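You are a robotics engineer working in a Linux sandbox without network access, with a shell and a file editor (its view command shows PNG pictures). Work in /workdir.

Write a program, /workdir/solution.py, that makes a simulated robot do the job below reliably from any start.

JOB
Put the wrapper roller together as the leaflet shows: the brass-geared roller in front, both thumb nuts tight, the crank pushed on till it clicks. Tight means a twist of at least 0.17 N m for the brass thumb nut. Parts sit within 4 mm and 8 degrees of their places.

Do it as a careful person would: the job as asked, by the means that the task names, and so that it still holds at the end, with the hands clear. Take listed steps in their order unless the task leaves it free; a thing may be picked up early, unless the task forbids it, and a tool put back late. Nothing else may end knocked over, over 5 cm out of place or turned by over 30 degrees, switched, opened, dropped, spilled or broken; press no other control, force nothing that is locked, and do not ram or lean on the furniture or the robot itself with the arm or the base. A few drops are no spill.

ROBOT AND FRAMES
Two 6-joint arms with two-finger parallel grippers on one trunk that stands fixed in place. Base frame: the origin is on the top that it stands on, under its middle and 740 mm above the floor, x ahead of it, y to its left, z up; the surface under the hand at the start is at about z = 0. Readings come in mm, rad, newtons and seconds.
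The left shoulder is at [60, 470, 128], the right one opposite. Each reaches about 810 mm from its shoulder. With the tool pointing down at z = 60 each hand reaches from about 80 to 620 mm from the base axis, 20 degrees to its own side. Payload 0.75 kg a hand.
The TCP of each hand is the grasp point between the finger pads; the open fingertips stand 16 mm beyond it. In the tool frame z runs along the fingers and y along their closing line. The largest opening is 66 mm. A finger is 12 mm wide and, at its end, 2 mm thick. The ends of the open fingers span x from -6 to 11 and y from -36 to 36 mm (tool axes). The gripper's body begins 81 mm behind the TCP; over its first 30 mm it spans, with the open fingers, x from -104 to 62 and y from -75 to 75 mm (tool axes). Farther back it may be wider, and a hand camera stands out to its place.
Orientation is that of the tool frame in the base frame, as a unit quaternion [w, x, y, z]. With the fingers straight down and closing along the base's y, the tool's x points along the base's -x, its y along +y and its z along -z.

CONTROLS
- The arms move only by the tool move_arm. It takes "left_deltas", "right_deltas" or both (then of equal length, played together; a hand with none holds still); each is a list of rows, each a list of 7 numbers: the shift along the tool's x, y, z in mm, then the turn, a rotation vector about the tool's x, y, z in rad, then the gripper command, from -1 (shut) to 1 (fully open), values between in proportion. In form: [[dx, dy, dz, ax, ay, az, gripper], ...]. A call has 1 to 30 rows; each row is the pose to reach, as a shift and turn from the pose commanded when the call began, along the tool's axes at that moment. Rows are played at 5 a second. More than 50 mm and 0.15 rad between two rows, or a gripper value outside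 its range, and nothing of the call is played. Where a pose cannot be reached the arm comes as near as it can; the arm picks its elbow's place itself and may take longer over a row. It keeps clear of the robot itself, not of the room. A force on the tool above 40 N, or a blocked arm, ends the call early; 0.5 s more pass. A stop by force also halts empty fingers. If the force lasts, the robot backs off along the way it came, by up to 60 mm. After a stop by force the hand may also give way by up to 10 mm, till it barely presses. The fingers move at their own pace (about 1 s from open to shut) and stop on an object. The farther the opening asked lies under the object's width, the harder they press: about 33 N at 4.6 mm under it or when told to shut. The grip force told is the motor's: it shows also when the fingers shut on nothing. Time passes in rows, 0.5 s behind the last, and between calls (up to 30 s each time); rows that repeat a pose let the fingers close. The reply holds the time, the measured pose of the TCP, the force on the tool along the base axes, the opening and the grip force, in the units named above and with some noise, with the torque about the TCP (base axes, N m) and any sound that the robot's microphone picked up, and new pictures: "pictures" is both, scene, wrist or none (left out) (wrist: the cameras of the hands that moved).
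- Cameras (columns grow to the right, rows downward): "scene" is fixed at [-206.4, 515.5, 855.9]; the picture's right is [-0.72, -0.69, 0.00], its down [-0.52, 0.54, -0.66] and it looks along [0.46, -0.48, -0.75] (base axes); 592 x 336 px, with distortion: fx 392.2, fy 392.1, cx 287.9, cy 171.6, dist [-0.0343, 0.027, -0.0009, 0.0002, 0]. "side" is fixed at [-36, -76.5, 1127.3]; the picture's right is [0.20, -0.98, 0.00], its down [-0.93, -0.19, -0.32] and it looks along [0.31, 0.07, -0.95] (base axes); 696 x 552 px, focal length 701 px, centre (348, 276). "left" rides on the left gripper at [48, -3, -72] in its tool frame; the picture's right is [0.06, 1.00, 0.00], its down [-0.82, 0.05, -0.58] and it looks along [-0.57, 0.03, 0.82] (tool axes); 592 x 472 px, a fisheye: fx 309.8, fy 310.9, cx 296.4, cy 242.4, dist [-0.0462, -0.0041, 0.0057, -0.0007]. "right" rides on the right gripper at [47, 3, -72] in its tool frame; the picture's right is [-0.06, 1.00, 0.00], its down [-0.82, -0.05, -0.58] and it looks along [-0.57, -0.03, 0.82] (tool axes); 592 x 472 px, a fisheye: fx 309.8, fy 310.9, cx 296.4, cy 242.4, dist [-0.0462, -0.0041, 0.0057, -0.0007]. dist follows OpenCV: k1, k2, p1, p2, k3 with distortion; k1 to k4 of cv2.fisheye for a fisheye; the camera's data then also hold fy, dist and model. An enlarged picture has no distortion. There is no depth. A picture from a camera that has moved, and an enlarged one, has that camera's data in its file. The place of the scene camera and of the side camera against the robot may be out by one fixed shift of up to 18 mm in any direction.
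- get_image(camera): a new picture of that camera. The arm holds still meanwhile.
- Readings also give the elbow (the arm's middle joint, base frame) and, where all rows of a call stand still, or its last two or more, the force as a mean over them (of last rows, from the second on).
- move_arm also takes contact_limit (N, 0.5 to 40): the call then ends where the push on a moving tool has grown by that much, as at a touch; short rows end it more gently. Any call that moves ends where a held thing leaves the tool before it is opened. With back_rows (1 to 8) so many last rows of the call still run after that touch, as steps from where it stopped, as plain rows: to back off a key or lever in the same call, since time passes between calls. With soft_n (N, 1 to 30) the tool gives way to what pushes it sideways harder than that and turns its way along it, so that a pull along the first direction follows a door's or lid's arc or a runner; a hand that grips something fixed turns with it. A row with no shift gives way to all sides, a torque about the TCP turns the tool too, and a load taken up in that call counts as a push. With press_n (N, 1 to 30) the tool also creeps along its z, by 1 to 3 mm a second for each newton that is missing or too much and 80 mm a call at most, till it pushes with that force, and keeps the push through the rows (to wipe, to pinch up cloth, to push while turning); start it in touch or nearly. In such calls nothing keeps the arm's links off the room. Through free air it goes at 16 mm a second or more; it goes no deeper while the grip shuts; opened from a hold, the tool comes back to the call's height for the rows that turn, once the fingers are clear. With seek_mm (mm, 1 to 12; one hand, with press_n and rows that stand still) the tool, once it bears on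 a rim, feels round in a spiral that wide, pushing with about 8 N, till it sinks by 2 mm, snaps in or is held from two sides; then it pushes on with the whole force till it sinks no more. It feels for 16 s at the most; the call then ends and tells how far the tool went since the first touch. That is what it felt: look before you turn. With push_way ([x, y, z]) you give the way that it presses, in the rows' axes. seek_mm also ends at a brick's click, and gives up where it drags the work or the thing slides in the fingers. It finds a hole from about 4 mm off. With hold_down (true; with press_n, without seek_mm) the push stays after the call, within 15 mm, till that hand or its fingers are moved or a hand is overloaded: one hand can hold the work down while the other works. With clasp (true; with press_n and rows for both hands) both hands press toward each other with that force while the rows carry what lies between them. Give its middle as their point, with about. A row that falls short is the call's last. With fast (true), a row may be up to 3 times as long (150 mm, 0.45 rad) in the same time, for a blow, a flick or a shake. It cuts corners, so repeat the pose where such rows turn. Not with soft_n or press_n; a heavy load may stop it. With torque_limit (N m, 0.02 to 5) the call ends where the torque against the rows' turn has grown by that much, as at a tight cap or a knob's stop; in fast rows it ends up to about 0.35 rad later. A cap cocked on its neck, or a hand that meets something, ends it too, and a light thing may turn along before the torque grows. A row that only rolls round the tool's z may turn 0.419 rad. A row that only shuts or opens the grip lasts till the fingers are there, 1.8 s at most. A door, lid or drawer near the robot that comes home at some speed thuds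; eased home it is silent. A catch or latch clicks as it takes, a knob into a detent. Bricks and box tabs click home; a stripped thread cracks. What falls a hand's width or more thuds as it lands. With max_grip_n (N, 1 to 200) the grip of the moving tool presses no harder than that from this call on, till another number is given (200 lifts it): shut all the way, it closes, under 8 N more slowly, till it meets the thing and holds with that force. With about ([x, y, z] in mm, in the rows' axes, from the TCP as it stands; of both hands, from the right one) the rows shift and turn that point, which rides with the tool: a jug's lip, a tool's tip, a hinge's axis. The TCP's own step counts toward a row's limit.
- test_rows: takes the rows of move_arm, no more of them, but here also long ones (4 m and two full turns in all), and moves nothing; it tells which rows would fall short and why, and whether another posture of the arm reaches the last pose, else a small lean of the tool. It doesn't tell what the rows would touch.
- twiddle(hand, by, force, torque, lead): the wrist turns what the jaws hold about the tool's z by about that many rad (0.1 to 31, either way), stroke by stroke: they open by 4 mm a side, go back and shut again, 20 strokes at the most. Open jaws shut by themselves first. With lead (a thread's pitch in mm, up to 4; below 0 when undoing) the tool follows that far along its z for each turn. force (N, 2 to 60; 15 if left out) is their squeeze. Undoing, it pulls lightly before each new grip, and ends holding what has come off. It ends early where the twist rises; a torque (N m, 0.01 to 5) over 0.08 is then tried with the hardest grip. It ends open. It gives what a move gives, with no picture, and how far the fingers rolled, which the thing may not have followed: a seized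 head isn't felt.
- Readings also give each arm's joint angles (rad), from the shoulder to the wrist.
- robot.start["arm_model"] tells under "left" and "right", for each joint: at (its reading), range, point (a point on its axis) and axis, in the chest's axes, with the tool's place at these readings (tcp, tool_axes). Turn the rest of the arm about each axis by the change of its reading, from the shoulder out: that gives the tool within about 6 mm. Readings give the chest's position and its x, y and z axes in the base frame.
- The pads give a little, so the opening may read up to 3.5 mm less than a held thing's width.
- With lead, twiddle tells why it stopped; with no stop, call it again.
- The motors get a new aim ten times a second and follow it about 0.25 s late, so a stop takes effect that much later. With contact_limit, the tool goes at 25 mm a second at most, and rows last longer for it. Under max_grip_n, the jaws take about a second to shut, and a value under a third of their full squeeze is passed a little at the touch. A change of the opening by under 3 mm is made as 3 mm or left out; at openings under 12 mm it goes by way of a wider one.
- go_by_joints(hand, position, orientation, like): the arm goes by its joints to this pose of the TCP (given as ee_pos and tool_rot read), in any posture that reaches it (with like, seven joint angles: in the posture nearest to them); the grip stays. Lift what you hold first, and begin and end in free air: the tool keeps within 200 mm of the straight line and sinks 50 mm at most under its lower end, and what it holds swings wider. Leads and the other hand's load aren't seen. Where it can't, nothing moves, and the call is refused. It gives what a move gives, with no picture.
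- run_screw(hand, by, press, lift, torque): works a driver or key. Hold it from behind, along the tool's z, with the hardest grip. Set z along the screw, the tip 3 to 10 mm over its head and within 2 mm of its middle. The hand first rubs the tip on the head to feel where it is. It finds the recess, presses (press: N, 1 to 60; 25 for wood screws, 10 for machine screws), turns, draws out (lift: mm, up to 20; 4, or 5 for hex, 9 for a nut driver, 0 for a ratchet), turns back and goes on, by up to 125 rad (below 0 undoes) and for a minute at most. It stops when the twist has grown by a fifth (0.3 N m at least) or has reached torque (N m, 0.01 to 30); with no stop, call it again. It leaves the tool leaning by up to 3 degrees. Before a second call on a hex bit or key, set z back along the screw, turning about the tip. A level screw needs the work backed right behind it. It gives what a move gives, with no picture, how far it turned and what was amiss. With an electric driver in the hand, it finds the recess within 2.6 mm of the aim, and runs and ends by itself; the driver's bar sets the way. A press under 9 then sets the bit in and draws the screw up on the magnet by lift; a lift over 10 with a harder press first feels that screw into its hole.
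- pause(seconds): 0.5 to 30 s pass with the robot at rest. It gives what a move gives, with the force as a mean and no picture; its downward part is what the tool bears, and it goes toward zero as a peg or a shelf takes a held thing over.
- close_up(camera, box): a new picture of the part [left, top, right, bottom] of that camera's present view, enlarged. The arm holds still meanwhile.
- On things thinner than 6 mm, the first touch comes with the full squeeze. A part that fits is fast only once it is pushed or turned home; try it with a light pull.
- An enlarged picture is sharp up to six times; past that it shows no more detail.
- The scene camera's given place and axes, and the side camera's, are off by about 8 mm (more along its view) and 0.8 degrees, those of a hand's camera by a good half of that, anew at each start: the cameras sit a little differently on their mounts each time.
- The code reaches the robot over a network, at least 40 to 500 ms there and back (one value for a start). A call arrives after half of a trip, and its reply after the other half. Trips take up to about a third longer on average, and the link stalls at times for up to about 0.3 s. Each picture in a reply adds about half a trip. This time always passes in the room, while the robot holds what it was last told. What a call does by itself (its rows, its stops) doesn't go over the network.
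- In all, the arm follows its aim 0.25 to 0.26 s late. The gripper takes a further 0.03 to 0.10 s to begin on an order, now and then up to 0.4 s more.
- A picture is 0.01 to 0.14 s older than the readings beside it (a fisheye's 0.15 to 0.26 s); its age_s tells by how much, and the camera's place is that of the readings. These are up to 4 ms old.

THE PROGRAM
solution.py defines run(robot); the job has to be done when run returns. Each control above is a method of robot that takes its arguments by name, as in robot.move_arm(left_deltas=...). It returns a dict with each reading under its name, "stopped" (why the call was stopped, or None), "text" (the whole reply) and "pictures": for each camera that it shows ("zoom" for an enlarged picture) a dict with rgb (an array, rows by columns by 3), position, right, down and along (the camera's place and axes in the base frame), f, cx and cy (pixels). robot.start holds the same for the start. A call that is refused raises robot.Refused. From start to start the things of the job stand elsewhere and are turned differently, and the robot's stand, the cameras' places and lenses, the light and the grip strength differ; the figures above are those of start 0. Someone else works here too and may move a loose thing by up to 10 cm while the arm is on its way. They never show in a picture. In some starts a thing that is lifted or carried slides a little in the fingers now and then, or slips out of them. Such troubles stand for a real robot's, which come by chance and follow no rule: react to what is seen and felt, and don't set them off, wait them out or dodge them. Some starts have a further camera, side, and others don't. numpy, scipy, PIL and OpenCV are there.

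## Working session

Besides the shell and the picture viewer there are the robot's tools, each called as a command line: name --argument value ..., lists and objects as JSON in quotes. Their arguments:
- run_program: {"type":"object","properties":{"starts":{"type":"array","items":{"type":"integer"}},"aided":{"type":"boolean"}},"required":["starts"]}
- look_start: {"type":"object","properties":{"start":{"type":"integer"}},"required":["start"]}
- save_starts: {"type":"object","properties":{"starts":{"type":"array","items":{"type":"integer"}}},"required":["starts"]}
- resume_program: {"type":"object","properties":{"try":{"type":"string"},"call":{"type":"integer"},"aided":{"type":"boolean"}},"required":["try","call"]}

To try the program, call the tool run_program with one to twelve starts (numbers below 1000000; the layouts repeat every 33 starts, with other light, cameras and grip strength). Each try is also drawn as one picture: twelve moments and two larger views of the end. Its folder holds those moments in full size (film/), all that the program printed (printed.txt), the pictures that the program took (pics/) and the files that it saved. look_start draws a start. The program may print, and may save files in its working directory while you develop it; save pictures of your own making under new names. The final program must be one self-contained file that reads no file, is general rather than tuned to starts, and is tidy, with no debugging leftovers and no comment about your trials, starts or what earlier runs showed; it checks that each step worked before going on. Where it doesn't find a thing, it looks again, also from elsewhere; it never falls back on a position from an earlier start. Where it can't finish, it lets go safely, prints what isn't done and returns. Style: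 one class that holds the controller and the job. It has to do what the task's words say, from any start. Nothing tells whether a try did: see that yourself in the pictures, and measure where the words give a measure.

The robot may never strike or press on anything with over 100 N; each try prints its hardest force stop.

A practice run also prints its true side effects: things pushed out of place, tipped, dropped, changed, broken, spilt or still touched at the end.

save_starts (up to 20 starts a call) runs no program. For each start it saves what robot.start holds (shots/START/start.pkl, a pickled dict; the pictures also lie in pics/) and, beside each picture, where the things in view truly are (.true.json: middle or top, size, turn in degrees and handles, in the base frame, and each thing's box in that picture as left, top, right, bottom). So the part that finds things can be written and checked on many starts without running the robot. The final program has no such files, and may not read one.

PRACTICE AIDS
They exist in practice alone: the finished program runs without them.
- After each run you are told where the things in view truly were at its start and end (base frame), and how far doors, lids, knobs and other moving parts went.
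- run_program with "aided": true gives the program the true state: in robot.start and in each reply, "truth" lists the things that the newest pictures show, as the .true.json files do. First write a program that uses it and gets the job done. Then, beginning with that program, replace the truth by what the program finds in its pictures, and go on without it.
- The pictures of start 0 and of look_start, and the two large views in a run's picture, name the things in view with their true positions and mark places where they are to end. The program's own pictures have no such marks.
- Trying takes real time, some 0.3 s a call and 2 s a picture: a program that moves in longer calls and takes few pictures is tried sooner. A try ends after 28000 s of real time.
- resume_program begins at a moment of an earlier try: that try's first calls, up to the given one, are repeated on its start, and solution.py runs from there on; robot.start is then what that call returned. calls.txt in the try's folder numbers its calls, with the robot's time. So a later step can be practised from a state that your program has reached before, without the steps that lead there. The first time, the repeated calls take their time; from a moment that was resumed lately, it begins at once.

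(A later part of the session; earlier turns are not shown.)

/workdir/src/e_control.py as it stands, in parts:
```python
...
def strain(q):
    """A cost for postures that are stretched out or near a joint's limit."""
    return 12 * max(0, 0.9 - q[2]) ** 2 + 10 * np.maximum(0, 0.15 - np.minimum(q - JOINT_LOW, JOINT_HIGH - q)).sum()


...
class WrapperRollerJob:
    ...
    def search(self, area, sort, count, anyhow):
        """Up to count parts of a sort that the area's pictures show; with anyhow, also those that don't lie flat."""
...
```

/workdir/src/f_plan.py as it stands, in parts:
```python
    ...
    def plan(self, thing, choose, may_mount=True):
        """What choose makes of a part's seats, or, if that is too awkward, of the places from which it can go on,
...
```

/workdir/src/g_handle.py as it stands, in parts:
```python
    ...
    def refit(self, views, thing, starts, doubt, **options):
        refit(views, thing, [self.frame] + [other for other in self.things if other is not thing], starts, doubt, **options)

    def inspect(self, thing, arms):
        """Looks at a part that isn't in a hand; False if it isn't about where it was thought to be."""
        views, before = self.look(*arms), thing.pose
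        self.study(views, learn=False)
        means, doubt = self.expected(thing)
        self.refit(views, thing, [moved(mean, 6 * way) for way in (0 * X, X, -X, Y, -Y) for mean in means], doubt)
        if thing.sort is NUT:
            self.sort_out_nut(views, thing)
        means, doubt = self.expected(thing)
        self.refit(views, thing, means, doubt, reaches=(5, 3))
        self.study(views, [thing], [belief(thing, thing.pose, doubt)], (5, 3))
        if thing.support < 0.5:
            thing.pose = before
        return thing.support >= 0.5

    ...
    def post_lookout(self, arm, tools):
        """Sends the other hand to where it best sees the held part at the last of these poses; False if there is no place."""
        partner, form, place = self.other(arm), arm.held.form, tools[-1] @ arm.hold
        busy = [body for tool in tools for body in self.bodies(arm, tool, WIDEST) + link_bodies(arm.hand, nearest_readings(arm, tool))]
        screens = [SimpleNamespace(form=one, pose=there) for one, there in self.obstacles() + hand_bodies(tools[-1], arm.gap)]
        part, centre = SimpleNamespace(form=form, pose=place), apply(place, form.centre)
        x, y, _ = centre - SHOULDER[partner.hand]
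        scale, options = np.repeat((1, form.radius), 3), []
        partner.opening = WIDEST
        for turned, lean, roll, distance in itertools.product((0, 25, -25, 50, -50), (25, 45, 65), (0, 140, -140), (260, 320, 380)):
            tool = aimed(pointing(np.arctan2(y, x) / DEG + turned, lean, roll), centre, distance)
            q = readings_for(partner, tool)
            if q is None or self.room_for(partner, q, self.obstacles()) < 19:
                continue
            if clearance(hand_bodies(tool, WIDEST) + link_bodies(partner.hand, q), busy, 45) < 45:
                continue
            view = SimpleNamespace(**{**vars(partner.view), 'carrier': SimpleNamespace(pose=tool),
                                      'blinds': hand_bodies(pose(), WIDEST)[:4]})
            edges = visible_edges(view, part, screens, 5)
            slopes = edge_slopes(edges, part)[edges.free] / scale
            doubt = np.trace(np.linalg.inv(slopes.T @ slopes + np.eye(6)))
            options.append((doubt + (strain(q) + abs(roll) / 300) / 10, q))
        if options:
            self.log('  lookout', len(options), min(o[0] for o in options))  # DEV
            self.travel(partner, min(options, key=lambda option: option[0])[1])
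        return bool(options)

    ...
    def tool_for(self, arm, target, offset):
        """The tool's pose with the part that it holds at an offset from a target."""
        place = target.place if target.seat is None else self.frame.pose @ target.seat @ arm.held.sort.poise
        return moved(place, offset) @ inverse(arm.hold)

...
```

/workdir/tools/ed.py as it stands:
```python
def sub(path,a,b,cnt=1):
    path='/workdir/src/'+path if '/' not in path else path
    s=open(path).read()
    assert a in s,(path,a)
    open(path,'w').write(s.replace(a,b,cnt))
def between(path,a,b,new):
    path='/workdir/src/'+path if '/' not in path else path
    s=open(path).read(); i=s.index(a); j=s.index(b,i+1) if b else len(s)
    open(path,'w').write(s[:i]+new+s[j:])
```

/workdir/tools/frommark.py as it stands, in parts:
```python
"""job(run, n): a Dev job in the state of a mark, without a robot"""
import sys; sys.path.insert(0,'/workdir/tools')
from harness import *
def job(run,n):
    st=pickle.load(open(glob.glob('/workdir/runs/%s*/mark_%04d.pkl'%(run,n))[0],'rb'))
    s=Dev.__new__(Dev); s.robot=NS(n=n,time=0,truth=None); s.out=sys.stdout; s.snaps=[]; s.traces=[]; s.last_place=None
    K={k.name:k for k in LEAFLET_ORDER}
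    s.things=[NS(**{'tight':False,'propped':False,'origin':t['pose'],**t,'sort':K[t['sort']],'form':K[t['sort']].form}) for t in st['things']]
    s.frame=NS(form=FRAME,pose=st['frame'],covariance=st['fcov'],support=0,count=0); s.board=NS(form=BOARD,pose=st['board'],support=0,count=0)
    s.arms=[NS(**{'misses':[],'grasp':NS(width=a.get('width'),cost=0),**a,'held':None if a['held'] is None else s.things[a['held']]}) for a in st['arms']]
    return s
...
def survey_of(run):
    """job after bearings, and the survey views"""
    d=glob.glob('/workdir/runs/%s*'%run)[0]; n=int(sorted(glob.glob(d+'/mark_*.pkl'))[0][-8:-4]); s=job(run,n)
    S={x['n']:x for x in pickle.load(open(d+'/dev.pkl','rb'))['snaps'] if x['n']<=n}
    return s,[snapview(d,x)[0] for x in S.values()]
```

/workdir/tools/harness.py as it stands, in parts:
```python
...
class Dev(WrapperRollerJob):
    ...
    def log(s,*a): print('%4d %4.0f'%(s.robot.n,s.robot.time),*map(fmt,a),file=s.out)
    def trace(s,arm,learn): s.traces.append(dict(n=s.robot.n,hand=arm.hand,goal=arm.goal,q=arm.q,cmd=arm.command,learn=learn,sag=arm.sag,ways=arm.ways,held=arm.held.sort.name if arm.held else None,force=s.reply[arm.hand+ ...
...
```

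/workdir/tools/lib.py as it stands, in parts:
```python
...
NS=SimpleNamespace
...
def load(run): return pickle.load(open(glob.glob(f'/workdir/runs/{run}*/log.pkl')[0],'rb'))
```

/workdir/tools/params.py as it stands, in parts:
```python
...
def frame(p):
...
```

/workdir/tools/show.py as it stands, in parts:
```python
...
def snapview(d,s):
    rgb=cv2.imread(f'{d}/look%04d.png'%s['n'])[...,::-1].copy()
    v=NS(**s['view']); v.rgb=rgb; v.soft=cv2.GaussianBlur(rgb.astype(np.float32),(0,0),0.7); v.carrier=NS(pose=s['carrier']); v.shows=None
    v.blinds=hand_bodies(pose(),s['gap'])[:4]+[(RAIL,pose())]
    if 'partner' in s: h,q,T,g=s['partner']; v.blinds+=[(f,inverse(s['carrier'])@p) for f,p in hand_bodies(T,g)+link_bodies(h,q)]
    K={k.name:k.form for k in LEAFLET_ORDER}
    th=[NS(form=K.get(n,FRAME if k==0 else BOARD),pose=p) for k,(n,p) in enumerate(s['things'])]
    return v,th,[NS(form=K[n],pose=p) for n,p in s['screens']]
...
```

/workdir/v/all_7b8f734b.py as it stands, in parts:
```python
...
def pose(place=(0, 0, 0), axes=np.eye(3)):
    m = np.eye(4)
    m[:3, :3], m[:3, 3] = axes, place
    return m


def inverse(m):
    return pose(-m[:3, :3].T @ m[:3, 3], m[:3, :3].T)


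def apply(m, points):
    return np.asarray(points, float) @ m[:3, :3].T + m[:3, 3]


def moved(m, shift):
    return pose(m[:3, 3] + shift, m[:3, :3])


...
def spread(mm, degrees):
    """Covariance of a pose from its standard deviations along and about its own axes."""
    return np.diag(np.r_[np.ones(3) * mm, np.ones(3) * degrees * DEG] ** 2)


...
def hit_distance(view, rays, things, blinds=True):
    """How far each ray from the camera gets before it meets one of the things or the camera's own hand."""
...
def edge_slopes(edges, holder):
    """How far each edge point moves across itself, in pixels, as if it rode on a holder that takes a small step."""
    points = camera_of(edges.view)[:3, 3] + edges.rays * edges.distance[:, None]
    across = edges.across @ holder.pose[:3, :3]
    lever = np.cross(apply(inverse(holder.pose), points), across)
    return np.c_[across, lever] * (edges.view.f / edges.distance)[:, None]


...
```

```bash
cd /workdir && cat src/c_vision.py; python3 tools/show.py 041_start138 109 110 117 118 147 148
```

```text
# ---------------------------------------------------------------- pictures

def ramp(value, low, high):
    return np.clip((value - low) / (high - low), 0, 1)


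def likeness(colour, rgb):
    """How well pixels suit a part's colour, from 0 to 1."""
    r, g, b = np.moveaxis(np.asarray(rgb, np.float32), -1, 0)
    top = np.maximum(np.maximum(r, g), b)
    if colour == 'red':
        return ramp((r - np.maximum(g, b)) / (r + 12), 0.17, 0.33) * ramp((g - b) / (r + 12), 0.36, 0.22)
    if colour == 'blue':
        return ramp((b - r) / (b + 12), 0.27, 0.42) * ramp((b - g) / (b + 12), 0.05, 0.15)
    if colour == 'yellow':
        return ramp((np.minimum(r, g) - b) / (top + 12), 0.27, 0.42)
    if colour == 'green':
        return ramp((g - np.maximum(r, b)) / (g + 12), 0.05, 0.13) * ramp(b / (g + 1), 0.3, 0.45)
    if colour == 'pale':
        return ramp((top - np.minimum(np.minimum(r, g), b)) / (top + 12), 0.33, 0.2)
    if colour == 'dark':
        return ramp(top, 90, 55) * ramp(top - np.minimum(np.minimum(r, g), b), 30, 15)
    if colour == 'grey':
        return ramp(top, 135, 95) * ramp(top - np.minimum(np.minimum(r, g), b), 36, 20)
    return np.ones_like(r)


def pixels(view, points):
    """Where points in the camera's own axes show in its picture."""
    x, y, z = np.moveaxis(points, -1, 0)
    k = view.dist
    if view.model == 'fisheye':
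        radius = np.hypot(x, y) + 1e-9
        angle = np.arctan2(radius, z)
        scale = angle * np.polyval([k[3], k[2], k[1], k[0], 1], np.minimum(angle, 1.6) ** 2) / radius
        x, y = x * scale, y * scale
    else:
        x, y = x / np.maximum(z, 1e-3), y / np.maximum(z, 1e-3)
        if view.model == 'radial':
            rr = np.minimum(x * x + y * y, 2)
            scale = np.polyval([k[4], k[1], k[0], 1], rr)
            x, y = (x * scale + 2 * k[2] * x * y + k[3] * (rr + 2 * x * x),
                    y * scale + 2 * k[3] * x * y + k[2] * (rr + 2 * y * y))
    return np.stack([view.f * x + view.cx - 0.5, view.fy * y + view.cy - 0.5], axis=-1)


def in_picture(view, spots, margin=2):
    rows, columns = view.rgb.shape[:2]
    inside = np.all((spots > margin) & (spots < np.array([columns, rows]) - 1 - margin), axis=-1)
    if view.model == 'fisheye':
        inside &= np.hypot(spots[..., 0] - view.cx, spots[..., 1] - view.cy) < 1.02 * view.f
    return inside


def sample(image, spots):
    spots = np.clip(spots, -1e4, 1e4).astype(np.float32)
    return cv2.remap(image, spots[..., 0], spots[..., 1], cv2.INTER_LINEAR, borderMode=cv2.BORDER_REPLICATE)


def camera_in(picture):
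    axes = np.c_[picture['right'], picture['down'], picture['along']]
    return pose(picture['position'], Rotation.from_matrix(axes).as_matrix())


def make_view(picture, carrier, mount=np.eye(4), blinds=()):
    """A picture from a camera that sits at mount on carrier; blinds are (shape, pose on the carrier) pairs."""
    rgb = np.asarray(picture['rgb'])
    return SimpleNamespace(rgb=rgb, soft=cv2.GaussianBlur(rgb.astype(np.float32), (0, 0), 0.7), f=picture['f'],
                           fy=picture.get('fy', picture['f']), cx=picture['cx'], cy=picture['cy'],
                           model=picture.get('model'), dist=picture.get('dist'), carrier=carrier, mount=mount,
                           blinds=blinds, shows=None)


def camera_of(view):
    return view.carrier.pose @ view.mount


def hit_distance(view, rays, things, blinds=True):
    """How far each ray from the camera gets before it meets one of the things or the camera's own hand."""
    eye = camera_of(view)[:3, 3]
    placed = [(thing.form, thing.pose) for thing in things]
    placed += [(form, view.carrier.pose @ place) for form, place in view.blinds if blinds]
    distance = np.full(len(rays), np.inf)
    for form, place in placed:
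        distance = np.minimum(distance, first_hit(form, apply(inverse(place), eye), rays @ place[:3, :3]))
    return distance


def visible_edges(view, thing, others, spacing):
    """The edge points of a thing that a view should show, about spacing pixels apart."""
    form, camera = thing.form, camera_of(view)
    eye = apply(inverse(thing.pose), camera[:3, 3])
    distance = np.linalg.norm(form.points - eye, axis=1)
    rays = (form.points - eye) / distance[:, None]
    front_one, front_two = np.sum(form.one * rays, axis=1) < 0, np.sum(form.two * rays, axis=1) < 0
    outline = front_one != front_two
    across = np.cross(rays, form.along)
    seen_length = np.linalg.norm(across, axis=1) * form.length * view.f / distance
    keep = np.where(form.smooth, outline, front_one | front_two) & (form.rank * spacing < seen_length)
    across = unit(across) * np.where(np.sum(across * (form.one + form.two), axis=1) < 0, -1, 1)[:, None]
    rays, across = rays @ thing.pose[:3, :3].T, across @ thing.pose[:3, :3].T
    keep[keep] = in_picture(view, pixels(view, rays[keep] @ camera[:3, :3]))
    keep[keep] = hit_distance(view, rays[keep], [thing] + others) > distance[keep] - 0.6
    index = np.flatnonzero(keep)
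    beside = unit(rays[index] + across[index] * 3 / view.f)
    free = outline[index] & np.isinf(hit_distance(view, beside, [thing], blinds=False))
    return SimpleNamespace(view=view, thing=thing, index=index, rays=rays[index], across=across[index],
                           distance=distance[index], free=free)


def find_edges(edges, reach):
    """Adds to each edge point the best few steps in colour within reach pixels across it."""
    view, axes = edges.view, camera_of(edges.view)[:3, :3]
    offsets = np.arange(-reach - 3, reach + 4.0)
    rays = (edges.rays[:, None] + edges.across[:, None] * offsets[:, None] / view.f) @ axes
    sideways = (np.cross(edges.rays, edges.across) @ axes)[:, None] * 1.2 / view.f
    spots = pixels(view, rays)
    colours = (sample(view.soft, spots) + sample(view.soft, pixels(view, rays + sideways))
               + sample(view.soft, pixels(view, rays - sideways))) / 3
    change = colours[:, 2:] - colours[:, :-2]
    grey = change.mean(axis=2, keepdims=True)
    change = np.sqrt(grey[..., 0] ** 2 + 3 * np.sum((change - grey) ** 2, axis=2))
    before, here, after = change[:, 1:-3], change[:, 2:-2], change[:, 3:-1]
    contrast = here / (2.5 + 0.04 * colours[:, 3:-3].mean(axis=2))
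    weight = ramp(contrast, 0.6, 3) * (here >= before) * (here > after) * in_picture(view, spots[:, 3:-3])
    colour = edges.thing.form.colour
    like = likeness(colour or 'pale', colours)
    inner, outer = np.maximum(like[:, 1:-5], like[:, :-6]), np.minimum(like[:, 5:-1], like[:, 6:])
    if colour in (None, 'pale'):
        weight *= (inner if colour else 1) * (1 - 0.6 * outer)
    else:
        weight *= inner * np.where(edges.free[:, None], 1 - 0.9 * outer, 0.6)
    fine = 0.5 * (before - after) / np.minimum(before - 2 * here + after, -1e-6)
    best = np.argsort(-weight * (1 - 0.3 * np.abs(offsets[3:-3]) / reach), axis=1)[:, :5]
    edges.weight = np.take_along_axis(weight, best, axis=1)
    edges.offset = np.take_along_axis(offsets[3:-3] + np.clip(fine, -0.5, 0.5), best, axis=1)


def edge_slopes(edges, holder):
    """How far each edge point moves across itself, in pixels, as if it rode on a holder that takes a small step."""
    points = camera_of(edges.view)[:3, 3] + edges.rays * edges.distance[:, None]
    across = edges.across @ holder.pose[:3, :3]
    lever = np.cross(apply(inverse(holder.pose), points), across)
    return np.c_[across, lever] * (edges.view.f / edges.distance)[:, None]


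def belief(holder, mean, covariance, base=None):
    """What is known of a pose beforehand; with base, of the pose as seen from that other holder."""
    return SimpleNamespace(holder=holder, mean=mean, weight=np.linalg.inv(covariance), base=base)


def fit(views, things, beliefs, reaches=(12, 5, 3), screens=(), spacing=5):
    """Moves every holder that has a belief till the things' edges lie on those in the pictures.

    Leaves with each holder its covariance and what the pictures alone tell of it, and with each thing
    its support and its detail: the shares of its outline and of its other edges that were found. The long flanks of
    a roller mirror their surroundings and count for little."""
    holders = list({id(b.holder): b.holder for b in beliefs}.values())
    slot = {id(h): slice(6 * k, 6 * k + 6) for k, h in enumerate(holders)}
    size = 6 * len(holders)
    for reach in reaches:
        known, pull = np.zeros((size, size)), np.zeros(size)
        for b in beliefs:
            seen = b.holder.pose if b.base is None else inverse(b.base.pose) @ b.holder.pose
            slope = np.zeros((6, size))
            slope[:, slot[id(b.holder)]] = np.eye(6)
            if id(b.base) in slot:
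                slope[:, slot[id(b.base)]] = -adjoint(inverse(seen))
            known += slope.T @ b.weight @ slope
            pull -= slope.T @ b.weight @ twist_of(inverse(b.mean) @ seen)
        sets = []
        for view, thing in ((view, thing) for view in views for thing in view.shows or things):
            others = [other for other in (*(view.shows or things), *screens) if other is not thing]
            edges = visible_edges(view, thing, others, spacing)
            if len(edges.index):
                find_edges(edges, reach)
                edges.slope = np.zeros((len(edges.index), size))
                for holder, sign in ((thing, 1), (view.carrier, -1)):
                    if id(holder) in slot:
                        edges.slope[:, slot[id(holder)]] += sign * edge_slopes(edges, holder)
                edges.noise = np.hypot(0.5, 0.25 * view.f / edges.distance)
                sets.append(edges)
        change, told = np.linalg.solve(known, pull), np.zeros((size, size))
        if sets:
            slope, offset, weight, noise = (np.concatenate([getattr(e, name) for e in sets])
                                            for name in ('slope', 'offset', 'weight', 'noise'))
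            change = np.zeros(size)
            for blur in np.geomspace(reach / 2, max(reach / 8, 0.5), 10):
                width = np.hypot(blur, noise)
                vote = weight * np.exp(-0.5 * ((offset - (slope @ change)[:, None]) / width[:, None]) ** 2)
                vote /= vote.sum(axis=1, keepdims=True) + 0.15
                firmness = 0.25 / (noise ** 2 + 0.2 * blur ** 2)
                told = (slope.T * vote.sum(axis=1) * firmness) @ slope
                change = np.linalg.solve(known + told, pull + slope.T @ ((vote * offset).sum(axis=1) * firmness))
        for holder in holders:
            holder.pose = holder.pose @ step(change[slot[id(holder)]])
    covariance = np.linalg.inv(known + told)
    for holder in holders:
        holder.covariance = covariance[slot[id(holder)], slot[id(holder)]]
    for thing in things:
        outline, worth, inner = [], [], []
        for e in sets:
            if e.thing is thing:
                miss = np.abs(e.offset - (e.slope @ change)[:, None]) / (1 + e.noise[:, None])
                e.found = np.max((miss < 1) * np.minimum(1, 3 * e.weight), axis=1)
                outline += list(e.found[e.free])
                worth += list(thing.form.worth[e.index[e.free]])
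                inner += list(e.found[~e.free])
        thing.count, thing.support = len(outline), np.dot(outline, worth) / (sum(worth) + 3)
        thing.detail = (sum(inner) + 3) / (len(inner) + 4)
    return sets


def refit(views, thing, screens, starts, doubt, good=0.8, reaches=(24, 12, 5, 3), spacing=5):
    """Fits a part alone from one start after another, till so good a share of its outline is found.

    Keeps the first result unless another is clearly better."""
    tried = []
    for start in starts:
        thing.pose = start
        fit(views, [thing], [belief(thing, start, doubt)], reaches, screens, spacing)
        tried.append((thing.support + 0.07 * (not tried), thing.support, thing.detail, thing.count, thing.pose))
        if thing.support > good:
            break
    _, thing.support, thing.detail, thing.count, thing.pose = max(tried, key=lambda one: one[0])
```

View /workdir/v/m.png

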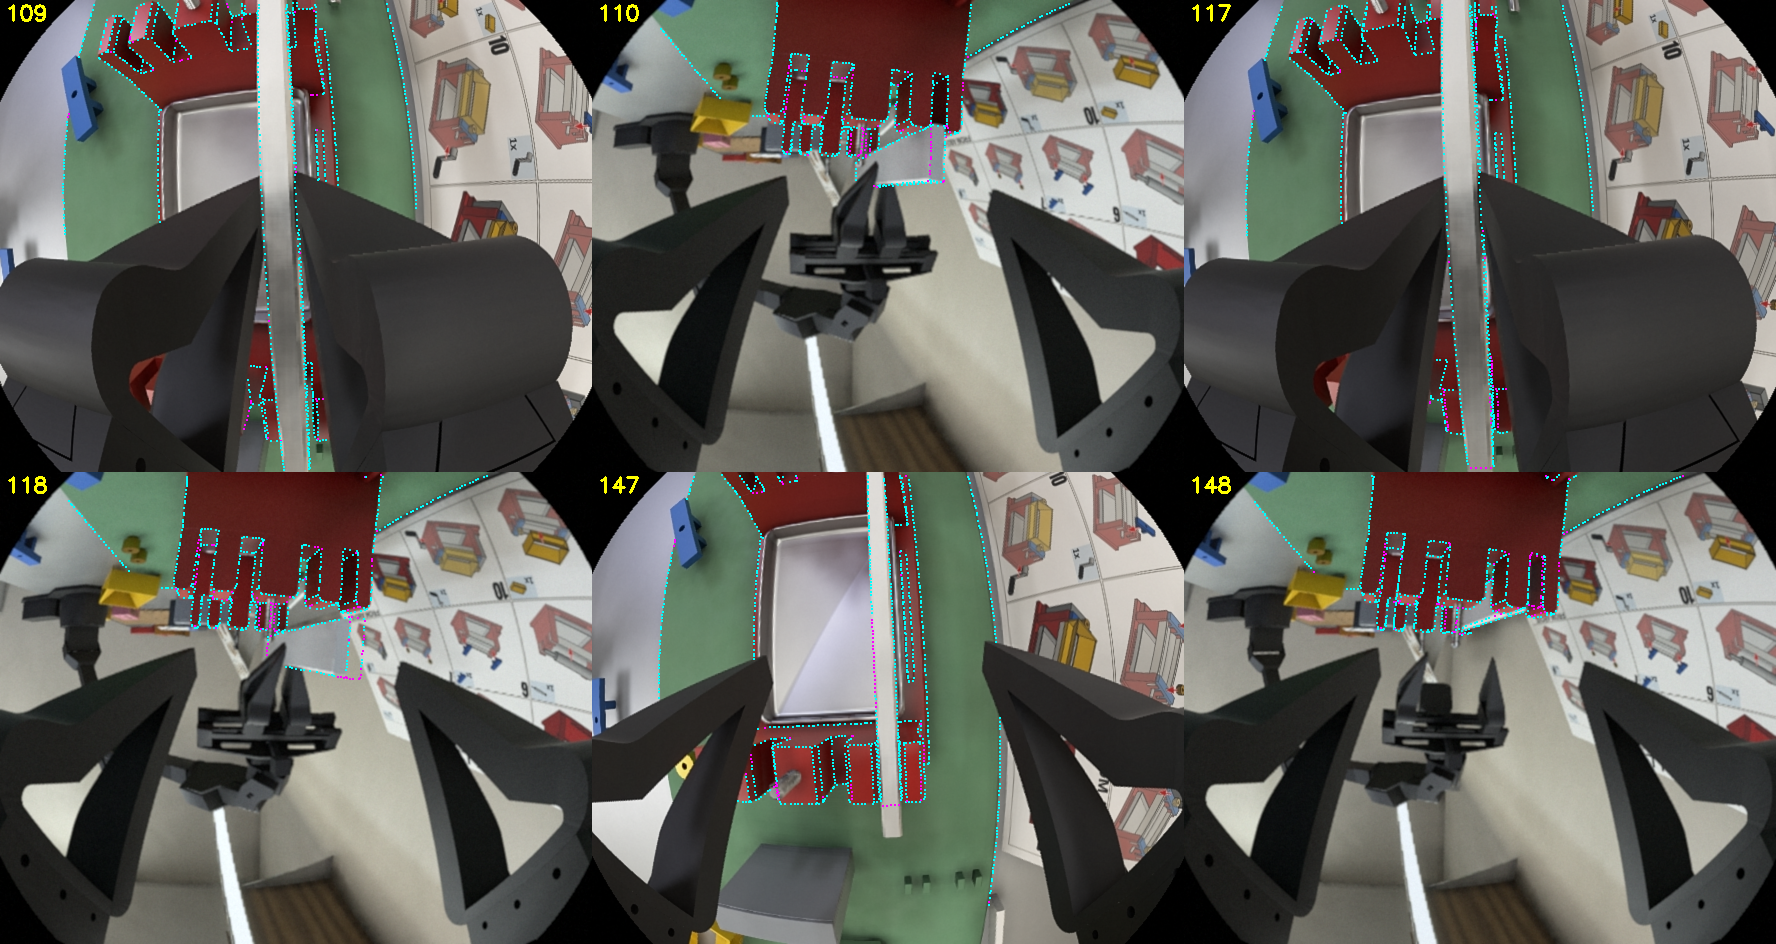

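```bash
cd /workdir && grep -n "def snapview" -A14 tools/show.py | cut -c1-220; cat > /tmp/e.py <<'E'
import sys; sys.path.insert(0,'tools')
from ed import *
v='src/c_vision.py'
sub(v,'''    Leaves with each holder its covariance and what the pictures alone tell of it, and with each thing
    its support and its detail: the shares of its outline and of its other edges that were found. The long flanks of
    a roller mirror their surroundings and count for little."""''',
'''    Leaves with each holder its covariance, and with each thing its support, its detail and its ends: the shares of its
    outline, of its other edges and of those across its y axis that were found. The long flanks of a roller mirror their
    surroundings and count for little."""''')
sub(v,"outline, worth, inner = [], [], []","outline, worth, inner, ends = [], [], [], []")
sub(v,'''                inner += list(e.found[~e.free])
''','''                inner += list(e.found[~e.free])
                ends += list((e.found * e.weight[:, 0])[np.abs(e.across @ thing.pose[:3, 1]) > 0.25])
''')
sub(v,'''        thing.detail = (sum(inner) + 3) / (len(inner) + 4)
    return sets
''','''        thing.detail, thing.ends = (sum(inner) + 3) / (len(inner) + 4), sum(ends) / (len(ends) + 4)
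    return sets
''')
g='src/g_handle.py'
sub(g,'''    def inspect(self, thing, arms):''','''    def sort_out_bar(self, views, bar, expected):
        """Only its ends tell where a bar is lengthwise: it is slid to where they show best, near an expected pose."""
        place, found = bar.pose @ pose(Y * (inverse(bar.pose) @ expected)[1, 3]), []
        for shift in range(-24, 25, 3):
            self.refit(views, bar, [place @ pose(Y * shift)], spread((0.3, 1.5, 0.3), 0.1), reaches=(4, 3), spacing=2)
            found.append((bar.ends - abs(shift) / 120, bar.pose))
        self.refit(views, bar, [max(found, key=lambda one: one[0])[1]], spread(0.3, 0.1), reaches=(3,))
        return found  # DEV

    def inspect(self, thing, arms):''')
E
python3 /tmp/e.py; grep -n "= fit(\|in fit(" src/*.py tools/*.py | head -4 | cut -c1-150; cat > tools/bartest.py <<'E'
import sys; sys.path.insert(0,'/workdir/tools')
from frommark import *
import re
for d in sorted(sum((glob.glob('runs/%s*'%a) for a in sys.argv[1:]),[])):
    S=pickle.load(open(d+'/dev.pkl','rb'))['snaps']; L=open(d+'/log.txt').read().split('\n'); part=None; out=[]; seen=set()
    for l in L:
        m=re.search(r'(DELIVER|PLAN) (\w+)',l)
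        if m: part=m.group(2)
        if part!='bar' or not ('  hold' in l or 'left at' in l) or 'T[' not in l: continue
        n=int(l.split()[0]); sn=[x for x in S if x['n'] in(n,n-1) and any(t[0]=='bar' for t in x['things'])]
        sn=list({x['n']:x for x in sn}.values())
        if not sn: continue
        views=[snapview(d,x)[0] for x in sn]; x=sn[-1]
        K={k.name:k for k in LEAFLET_ORDER}
        s=Dev.__new__(Dev); s.frame=NS(form=FRAME,pose=x['things'][0][1]); s.things=[NS(form=K[a].form,pose=p) for a,p in x['screens']]
        bar=NS(form=BAR.form,pose=x['things'][2][1]); c=apply(inverse(s.frame.pose),bar.pose[:3,3])
        Ts=[np.array(eval(t)) for t in re.findall(r'T(\[[^\]]*\])',l)]; T=min(Ts,key=lambda t:np.linalg.norm(t-c))
        if abs(T[0])>45: continue
        p0=bar.pose; res=[]
        for off in (0,12,-12):
            bar.pose=p0; f=s.sort_out_bar(views,bar,moved(p0,(T[1]-c[1]+off)*s.frame.pose[:3,1]))
            res.append(apply(inverse(s.frame.pose),bar.pose[:3,3])[1]-T[1])
            if not off: e=max(a for a,b in f)
        out.append('%s%d %.0f>%s e%.1f'%('h' if 'hold' in l else 'S',n,c[1]-T[1],'/'.join('%.0f'%r for r in res),e))
    print(d[5:],' '.join(out).replace('-0','0'),flush=True)
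E
time python3 tools/bartest.py 041 038
```

```text
4:def snapview(d,s):
5-    rgb=cv2.imread(f'{d}/look%04d.png'%s['n'])[...,::-1].copy()
6-    v=NS(**s['view']); v.rgb=rgb; v.soft=cv2.GaussianBlur(rgb.astype(np.float32),(0,0),0.7); v.carrier=NS(pose=s['carrier']); v.shows=None
7-    v.blinds=hand_bodies(pose(),s['gap'])[:4]+[(RAIL,pose())]
8-    if 'partner' in s: h,q,T,g=s['partner']; v.blinds+=[(f,inverse(s['carrier'])@p) for f,p in hand_bodies(T,g)+link_bodies(h,q)]
9-    K={k.name:k.form for k in LEAFLET_ORDER}
10-    th=[NS(form=K.get(n,FRAME if k==0 else BOARD),pose=p) for k,(n,p) in enumerate(s['things'])]
11-    return v,th,[NS(form=K[n],pose=p) for n,p in s['screens']]
12-if __name__=='__main__':
13-    d=glob.glob('/workdir/runs/%s*'%sys.argv[1])[0]; S=pickle.load(open(d+'/dev.pkl','rb'))['snaps']
14-    sc=float(os.environ.get('SC',1)); ims=[]
15-    for n in map(int,sys.argv[2:]):
16-        s=[x for x in S if x['n']==n][-1]; v,th,scr=snapview(d,s)
17-        im=draw(v,th,sc,screens=scr); cv2.putText(im,str(n),(5,20),0,.7,(0,255,255),2); ims.append(im)
18-    montage(ims,'/workdir/v/m.png',min(len(ims),int(os.environ.get('COLS',3))),1)
038_start11 h105 0>0/6/0 e0.1 h110 0>0/7/-1 e0.1 S131 -1>-1/-1/-1 e0.8 h147 0>1/1/1 e0.5 h151 1>1/1/1 e0.4 S171 0>0/1/0 e0.7
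038_start4 h154 0>0/6/0 e0.2 h163 -1>-1/15/-2 e0.2 S182 0>0/0/0 e0.8 h203 1>0/1/0 e0.3 h207 1>1/1/1 e0.4 S230 0>0/0/0 e0.9
038_start5 h104 0>0/0/0 e0.3 h111 0>0/0/0 e0.3 S132 0>0/0/0 e0.7 h148 1>1/1/1 e0.3 h153 0>0/1/0 e0.4 S170 0>0/0/0 e0.9
038_start9 h154 1>1/1/1 e0.3 h163 0>0/14/0 e0.2 S184 0>0/0/0 e0.9 h203 0>0/1/0 e0.3 h208 1>1/1/1 e0.3 S229 0>0/1/0 e0.8
041_start118 h104 0>0/0/0 e0.3 h111 0>0/0/0 e0.3 S136 0>0/0/0 e0.7 h153 1>1/1/1 e0.4 h157 1>1/2/1 e0.4 S179 0>0/0/0 e0.8
041_start134 h113 -1>-1/-1/-1 e0.3 S135 0>0/0/0 e0.9 h152 0>0/0/0 e0.3 h157 1>1/1/1 e0.3 S180 0>0/0/-1 e0.8
041_start138 h110 0>0/0/-1 e0.3 h118 15>0/16/-1 e0.1 h128 17>-1/16/-2 e0.1 S148 15>0/15/0 e0.2 h169 1>1/1/0 e0.4 S194 1>1/1/0 e0.9
041_start140 h106 -1>-1/-1/-1 e0.4 h112 -1>-1/-1/-1 e0.3 S131 0>0/0/0 e0.7 h149 0>0/0/0 e0.2 h155 -1>0/0/-1 e0.2 S179 0>0/0/0 e0.8
041_start142 h104 1>1/1/1 e0.2 h108 1>1/1/1 e0.3 S128 0>0/1/0 e0.8 h147 0>0/0/0 e0.3 h152 0>0/0/0 e0.3 S176 1>1/1/0 e0.7
041_start145 h109 0>0/4/0 e0.3 h113 0>0/0/0 e0.2 S132 -1>-1/-1/-1 e0.7 h148 1>1/1/1 e0.3 h152 0>0/1/0 e0.3 S172 1>1/1/1 e0.8
041_start146 h104 -1>-1/-1/-1 e0.4 h111 0>0/0/0 e0.2 S131 -1>-1/-1/-1 e0.8 h149 0>0/0/-1 e0.3 h155 0>0/0/0 e0.3 S177 0>0/0/0 e0.8
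041_start147 h110 0>0/0/0 e0.4 h118 0>0/0/0 e0.3 S136 0>0/0/0 e0.7 h154 1>1/1/1 e0.3 h159 1>1/11/1 e0.2 S182 1>1/2/1 e0.8
041_start157 h104 0>0/0/-1 e0.4 h109 -1>-1/0/-1 e0.2 S131 -1>-1/0/-1 e0.9 h164 0>1/1/0 e0.2 h168 1>1/1/1 e0.3 S190 -1>0/0/0 e0.8 S194 1>0/1/0 e0.8
041_start158 h109 -1>-1/3/-1 e0.3 h117 2>-1/3/-1 e0.2 S141 -1>-1/0/-1 e0.4 S145 0>0/0/0 e0.5 h165 0>0/0/0 e0.4 h173 0>-1/0/-16 e0.1 S191 0>0/0/-1 e0.9 h208 1>1/2/1 e0.4 h213 0>0/1/0 e0.3 S234 0>0/1/0 e0.8
real	1m25.657s
user	1m25.707s
sys	0m0.147s
```

```bash
cd /workdir && cat > /tmp/e.py <<'E'
import sys; sys.path.insert(0,'tools')
from ed import *
g='src/g_handle.py'
sub(g,'''            slopes = edge_slopes(edges, part)[edges.free] / scale
            doubt = np.trace(np.linalg.inv(slopes.T @ slopes + np.eye(6)))
''','''            slopes = edge_slopes(edges, part) / scale
            if form.colour == 'pale':
                slopes[np.isinf(hit_distance(view, edges.rays, [self.frame, self.board], blinds=False))] *= 0.15
            doubt = np.trace(np.linalg.inv(slopes[edges.free].T @ slopes[edges.free] + np.eye(6)))
            if hasattr(self, 'dbg'): self.dbg.append((round(doubt + (strain(q) + abs(roll) / 300) / 10, 2), turned, lean, roll, distance, np.round(np.diag(np.linalg.inv(slopes[edges.free].T @ slopes[edges.free] + np.eye(6))), 2).tolist()))  # DEV
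''')
E
python3 /tmp/e.py; cat > /tmp/c.py <<'E'
import sys; sys.path.insert(0,'/workdir/tools')
from frommark import *
for run,n in(('041_start138',103),('041_start138',162),('041_start142',0),('041_start147',0)):
    if not n: n=[int(l.split()[0]) for l in open('runs/%s/log.txt'%run) if 'DELIVER bar' in l][0]
    s=job(run,n); s.log=lambda *a:0; s.travel=lambda *a:0; s.dbg=[]
    arm=[a for a in s.arms if a.held][0]; hold=NS(**{**vars(arm.grasp),'tool':inverse(arm.hold)})
    leave=s.plan(arm.held,functools.partial(s.delivery,arm,hold)); t=leave.target
    tools=[s.tool_for(arm,t,o) for o in t.route]; end=s.tool_for(arm,t,0*Z)
    s.post_lookout(arm,[end,end@pose(-Z*55),*tools]); print(run,n,len(s.dbg))
    for o in sorted(s.dbg)[:3]+sorted(s.dbg,key=lambda o:o[5][1])[:2]: print('  ',*o)
E
python3 /tmp/c.py
```

```text
041_start138 103 65
   1.98 -25 65 140 260 [0.01, 0.4, 0.62, 0.54, 0.32, 0.03]
   2.01 -50 65 -140 260 [0.03, 0.37, 0.62, 0.53, 0.36, 0.05]
   2.47 -25 65 140 320 [0.02, 0.6, 0.66, 0.62, 0.47, 0.04]
   2.57 -25 45 -140 260 [0.15, 0.1, 0.82, 0.79, 0.46, 0.2]
   2.62 -50 45 -140 260 [0.04, 0.19, 0.94, 0.95, 0.38, 0.08]
041_start138 162 58
   2.19 -50 65 140 260 [0.22, 0.17, 0.51, 0.45, 0.61, 0.18]
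   2.3 25 65 140 260 [0.28, 0.12, 0.48, 0.45, 0.67, 0.26]
   2.47 -50 45 0 260 [0.17, 0.55, 0.46, 0.55, 0.55, 0.2]
   3.06 25 45 0 260 [0.71, 0.07, 0.27, 0.3, 0.99, 0.71]
   2.3 25 65 140 260 [0.28, 0.12, 0.48, 0.45, 0.67, 0.26]
041_start142 98 45
   1.76 25 65 140 260 [0.2, 0.12, 0.36, 0.3, 0.58, 0.16]
   2.31 -50 65 140 320 [0.23, 0.25, 0.51, 0.44, 0.68, 0.17]
   2.34 -50 45 0 260 [0.21, 0.46, 0.38, 0.45, 0.61, 0.23]
   2.9 25 45 0 260 [0.66, 0.08, 0.26, 0.27, 0.98, 0.66]
   1.76 25 65 140 260 [0.2, 0.12, 0.36, 0.3, 0.58, 0.16]
041_start147 103 49
   2.44 -50 45 0 260 [0.18, 0.55, 0.43, 0.5, 0.58, 0.2]
   2.53 -25 45 0 260 [0.11, 0.64, 0.53, 0.61, 0.5, 0.13]
   2.53 -25 65 140 260 [0.06, 0.37, 0.76, 0.81, 0.4, 0.09]
   3.34 50 45 140 320 [0.23, 0.16, 0.83, 0.81, 0.96, 0.3]
   3.05 -25 65 -140 260 [0.17, 0.24, 0.76, 0.76, 0.88, 0.19]
```

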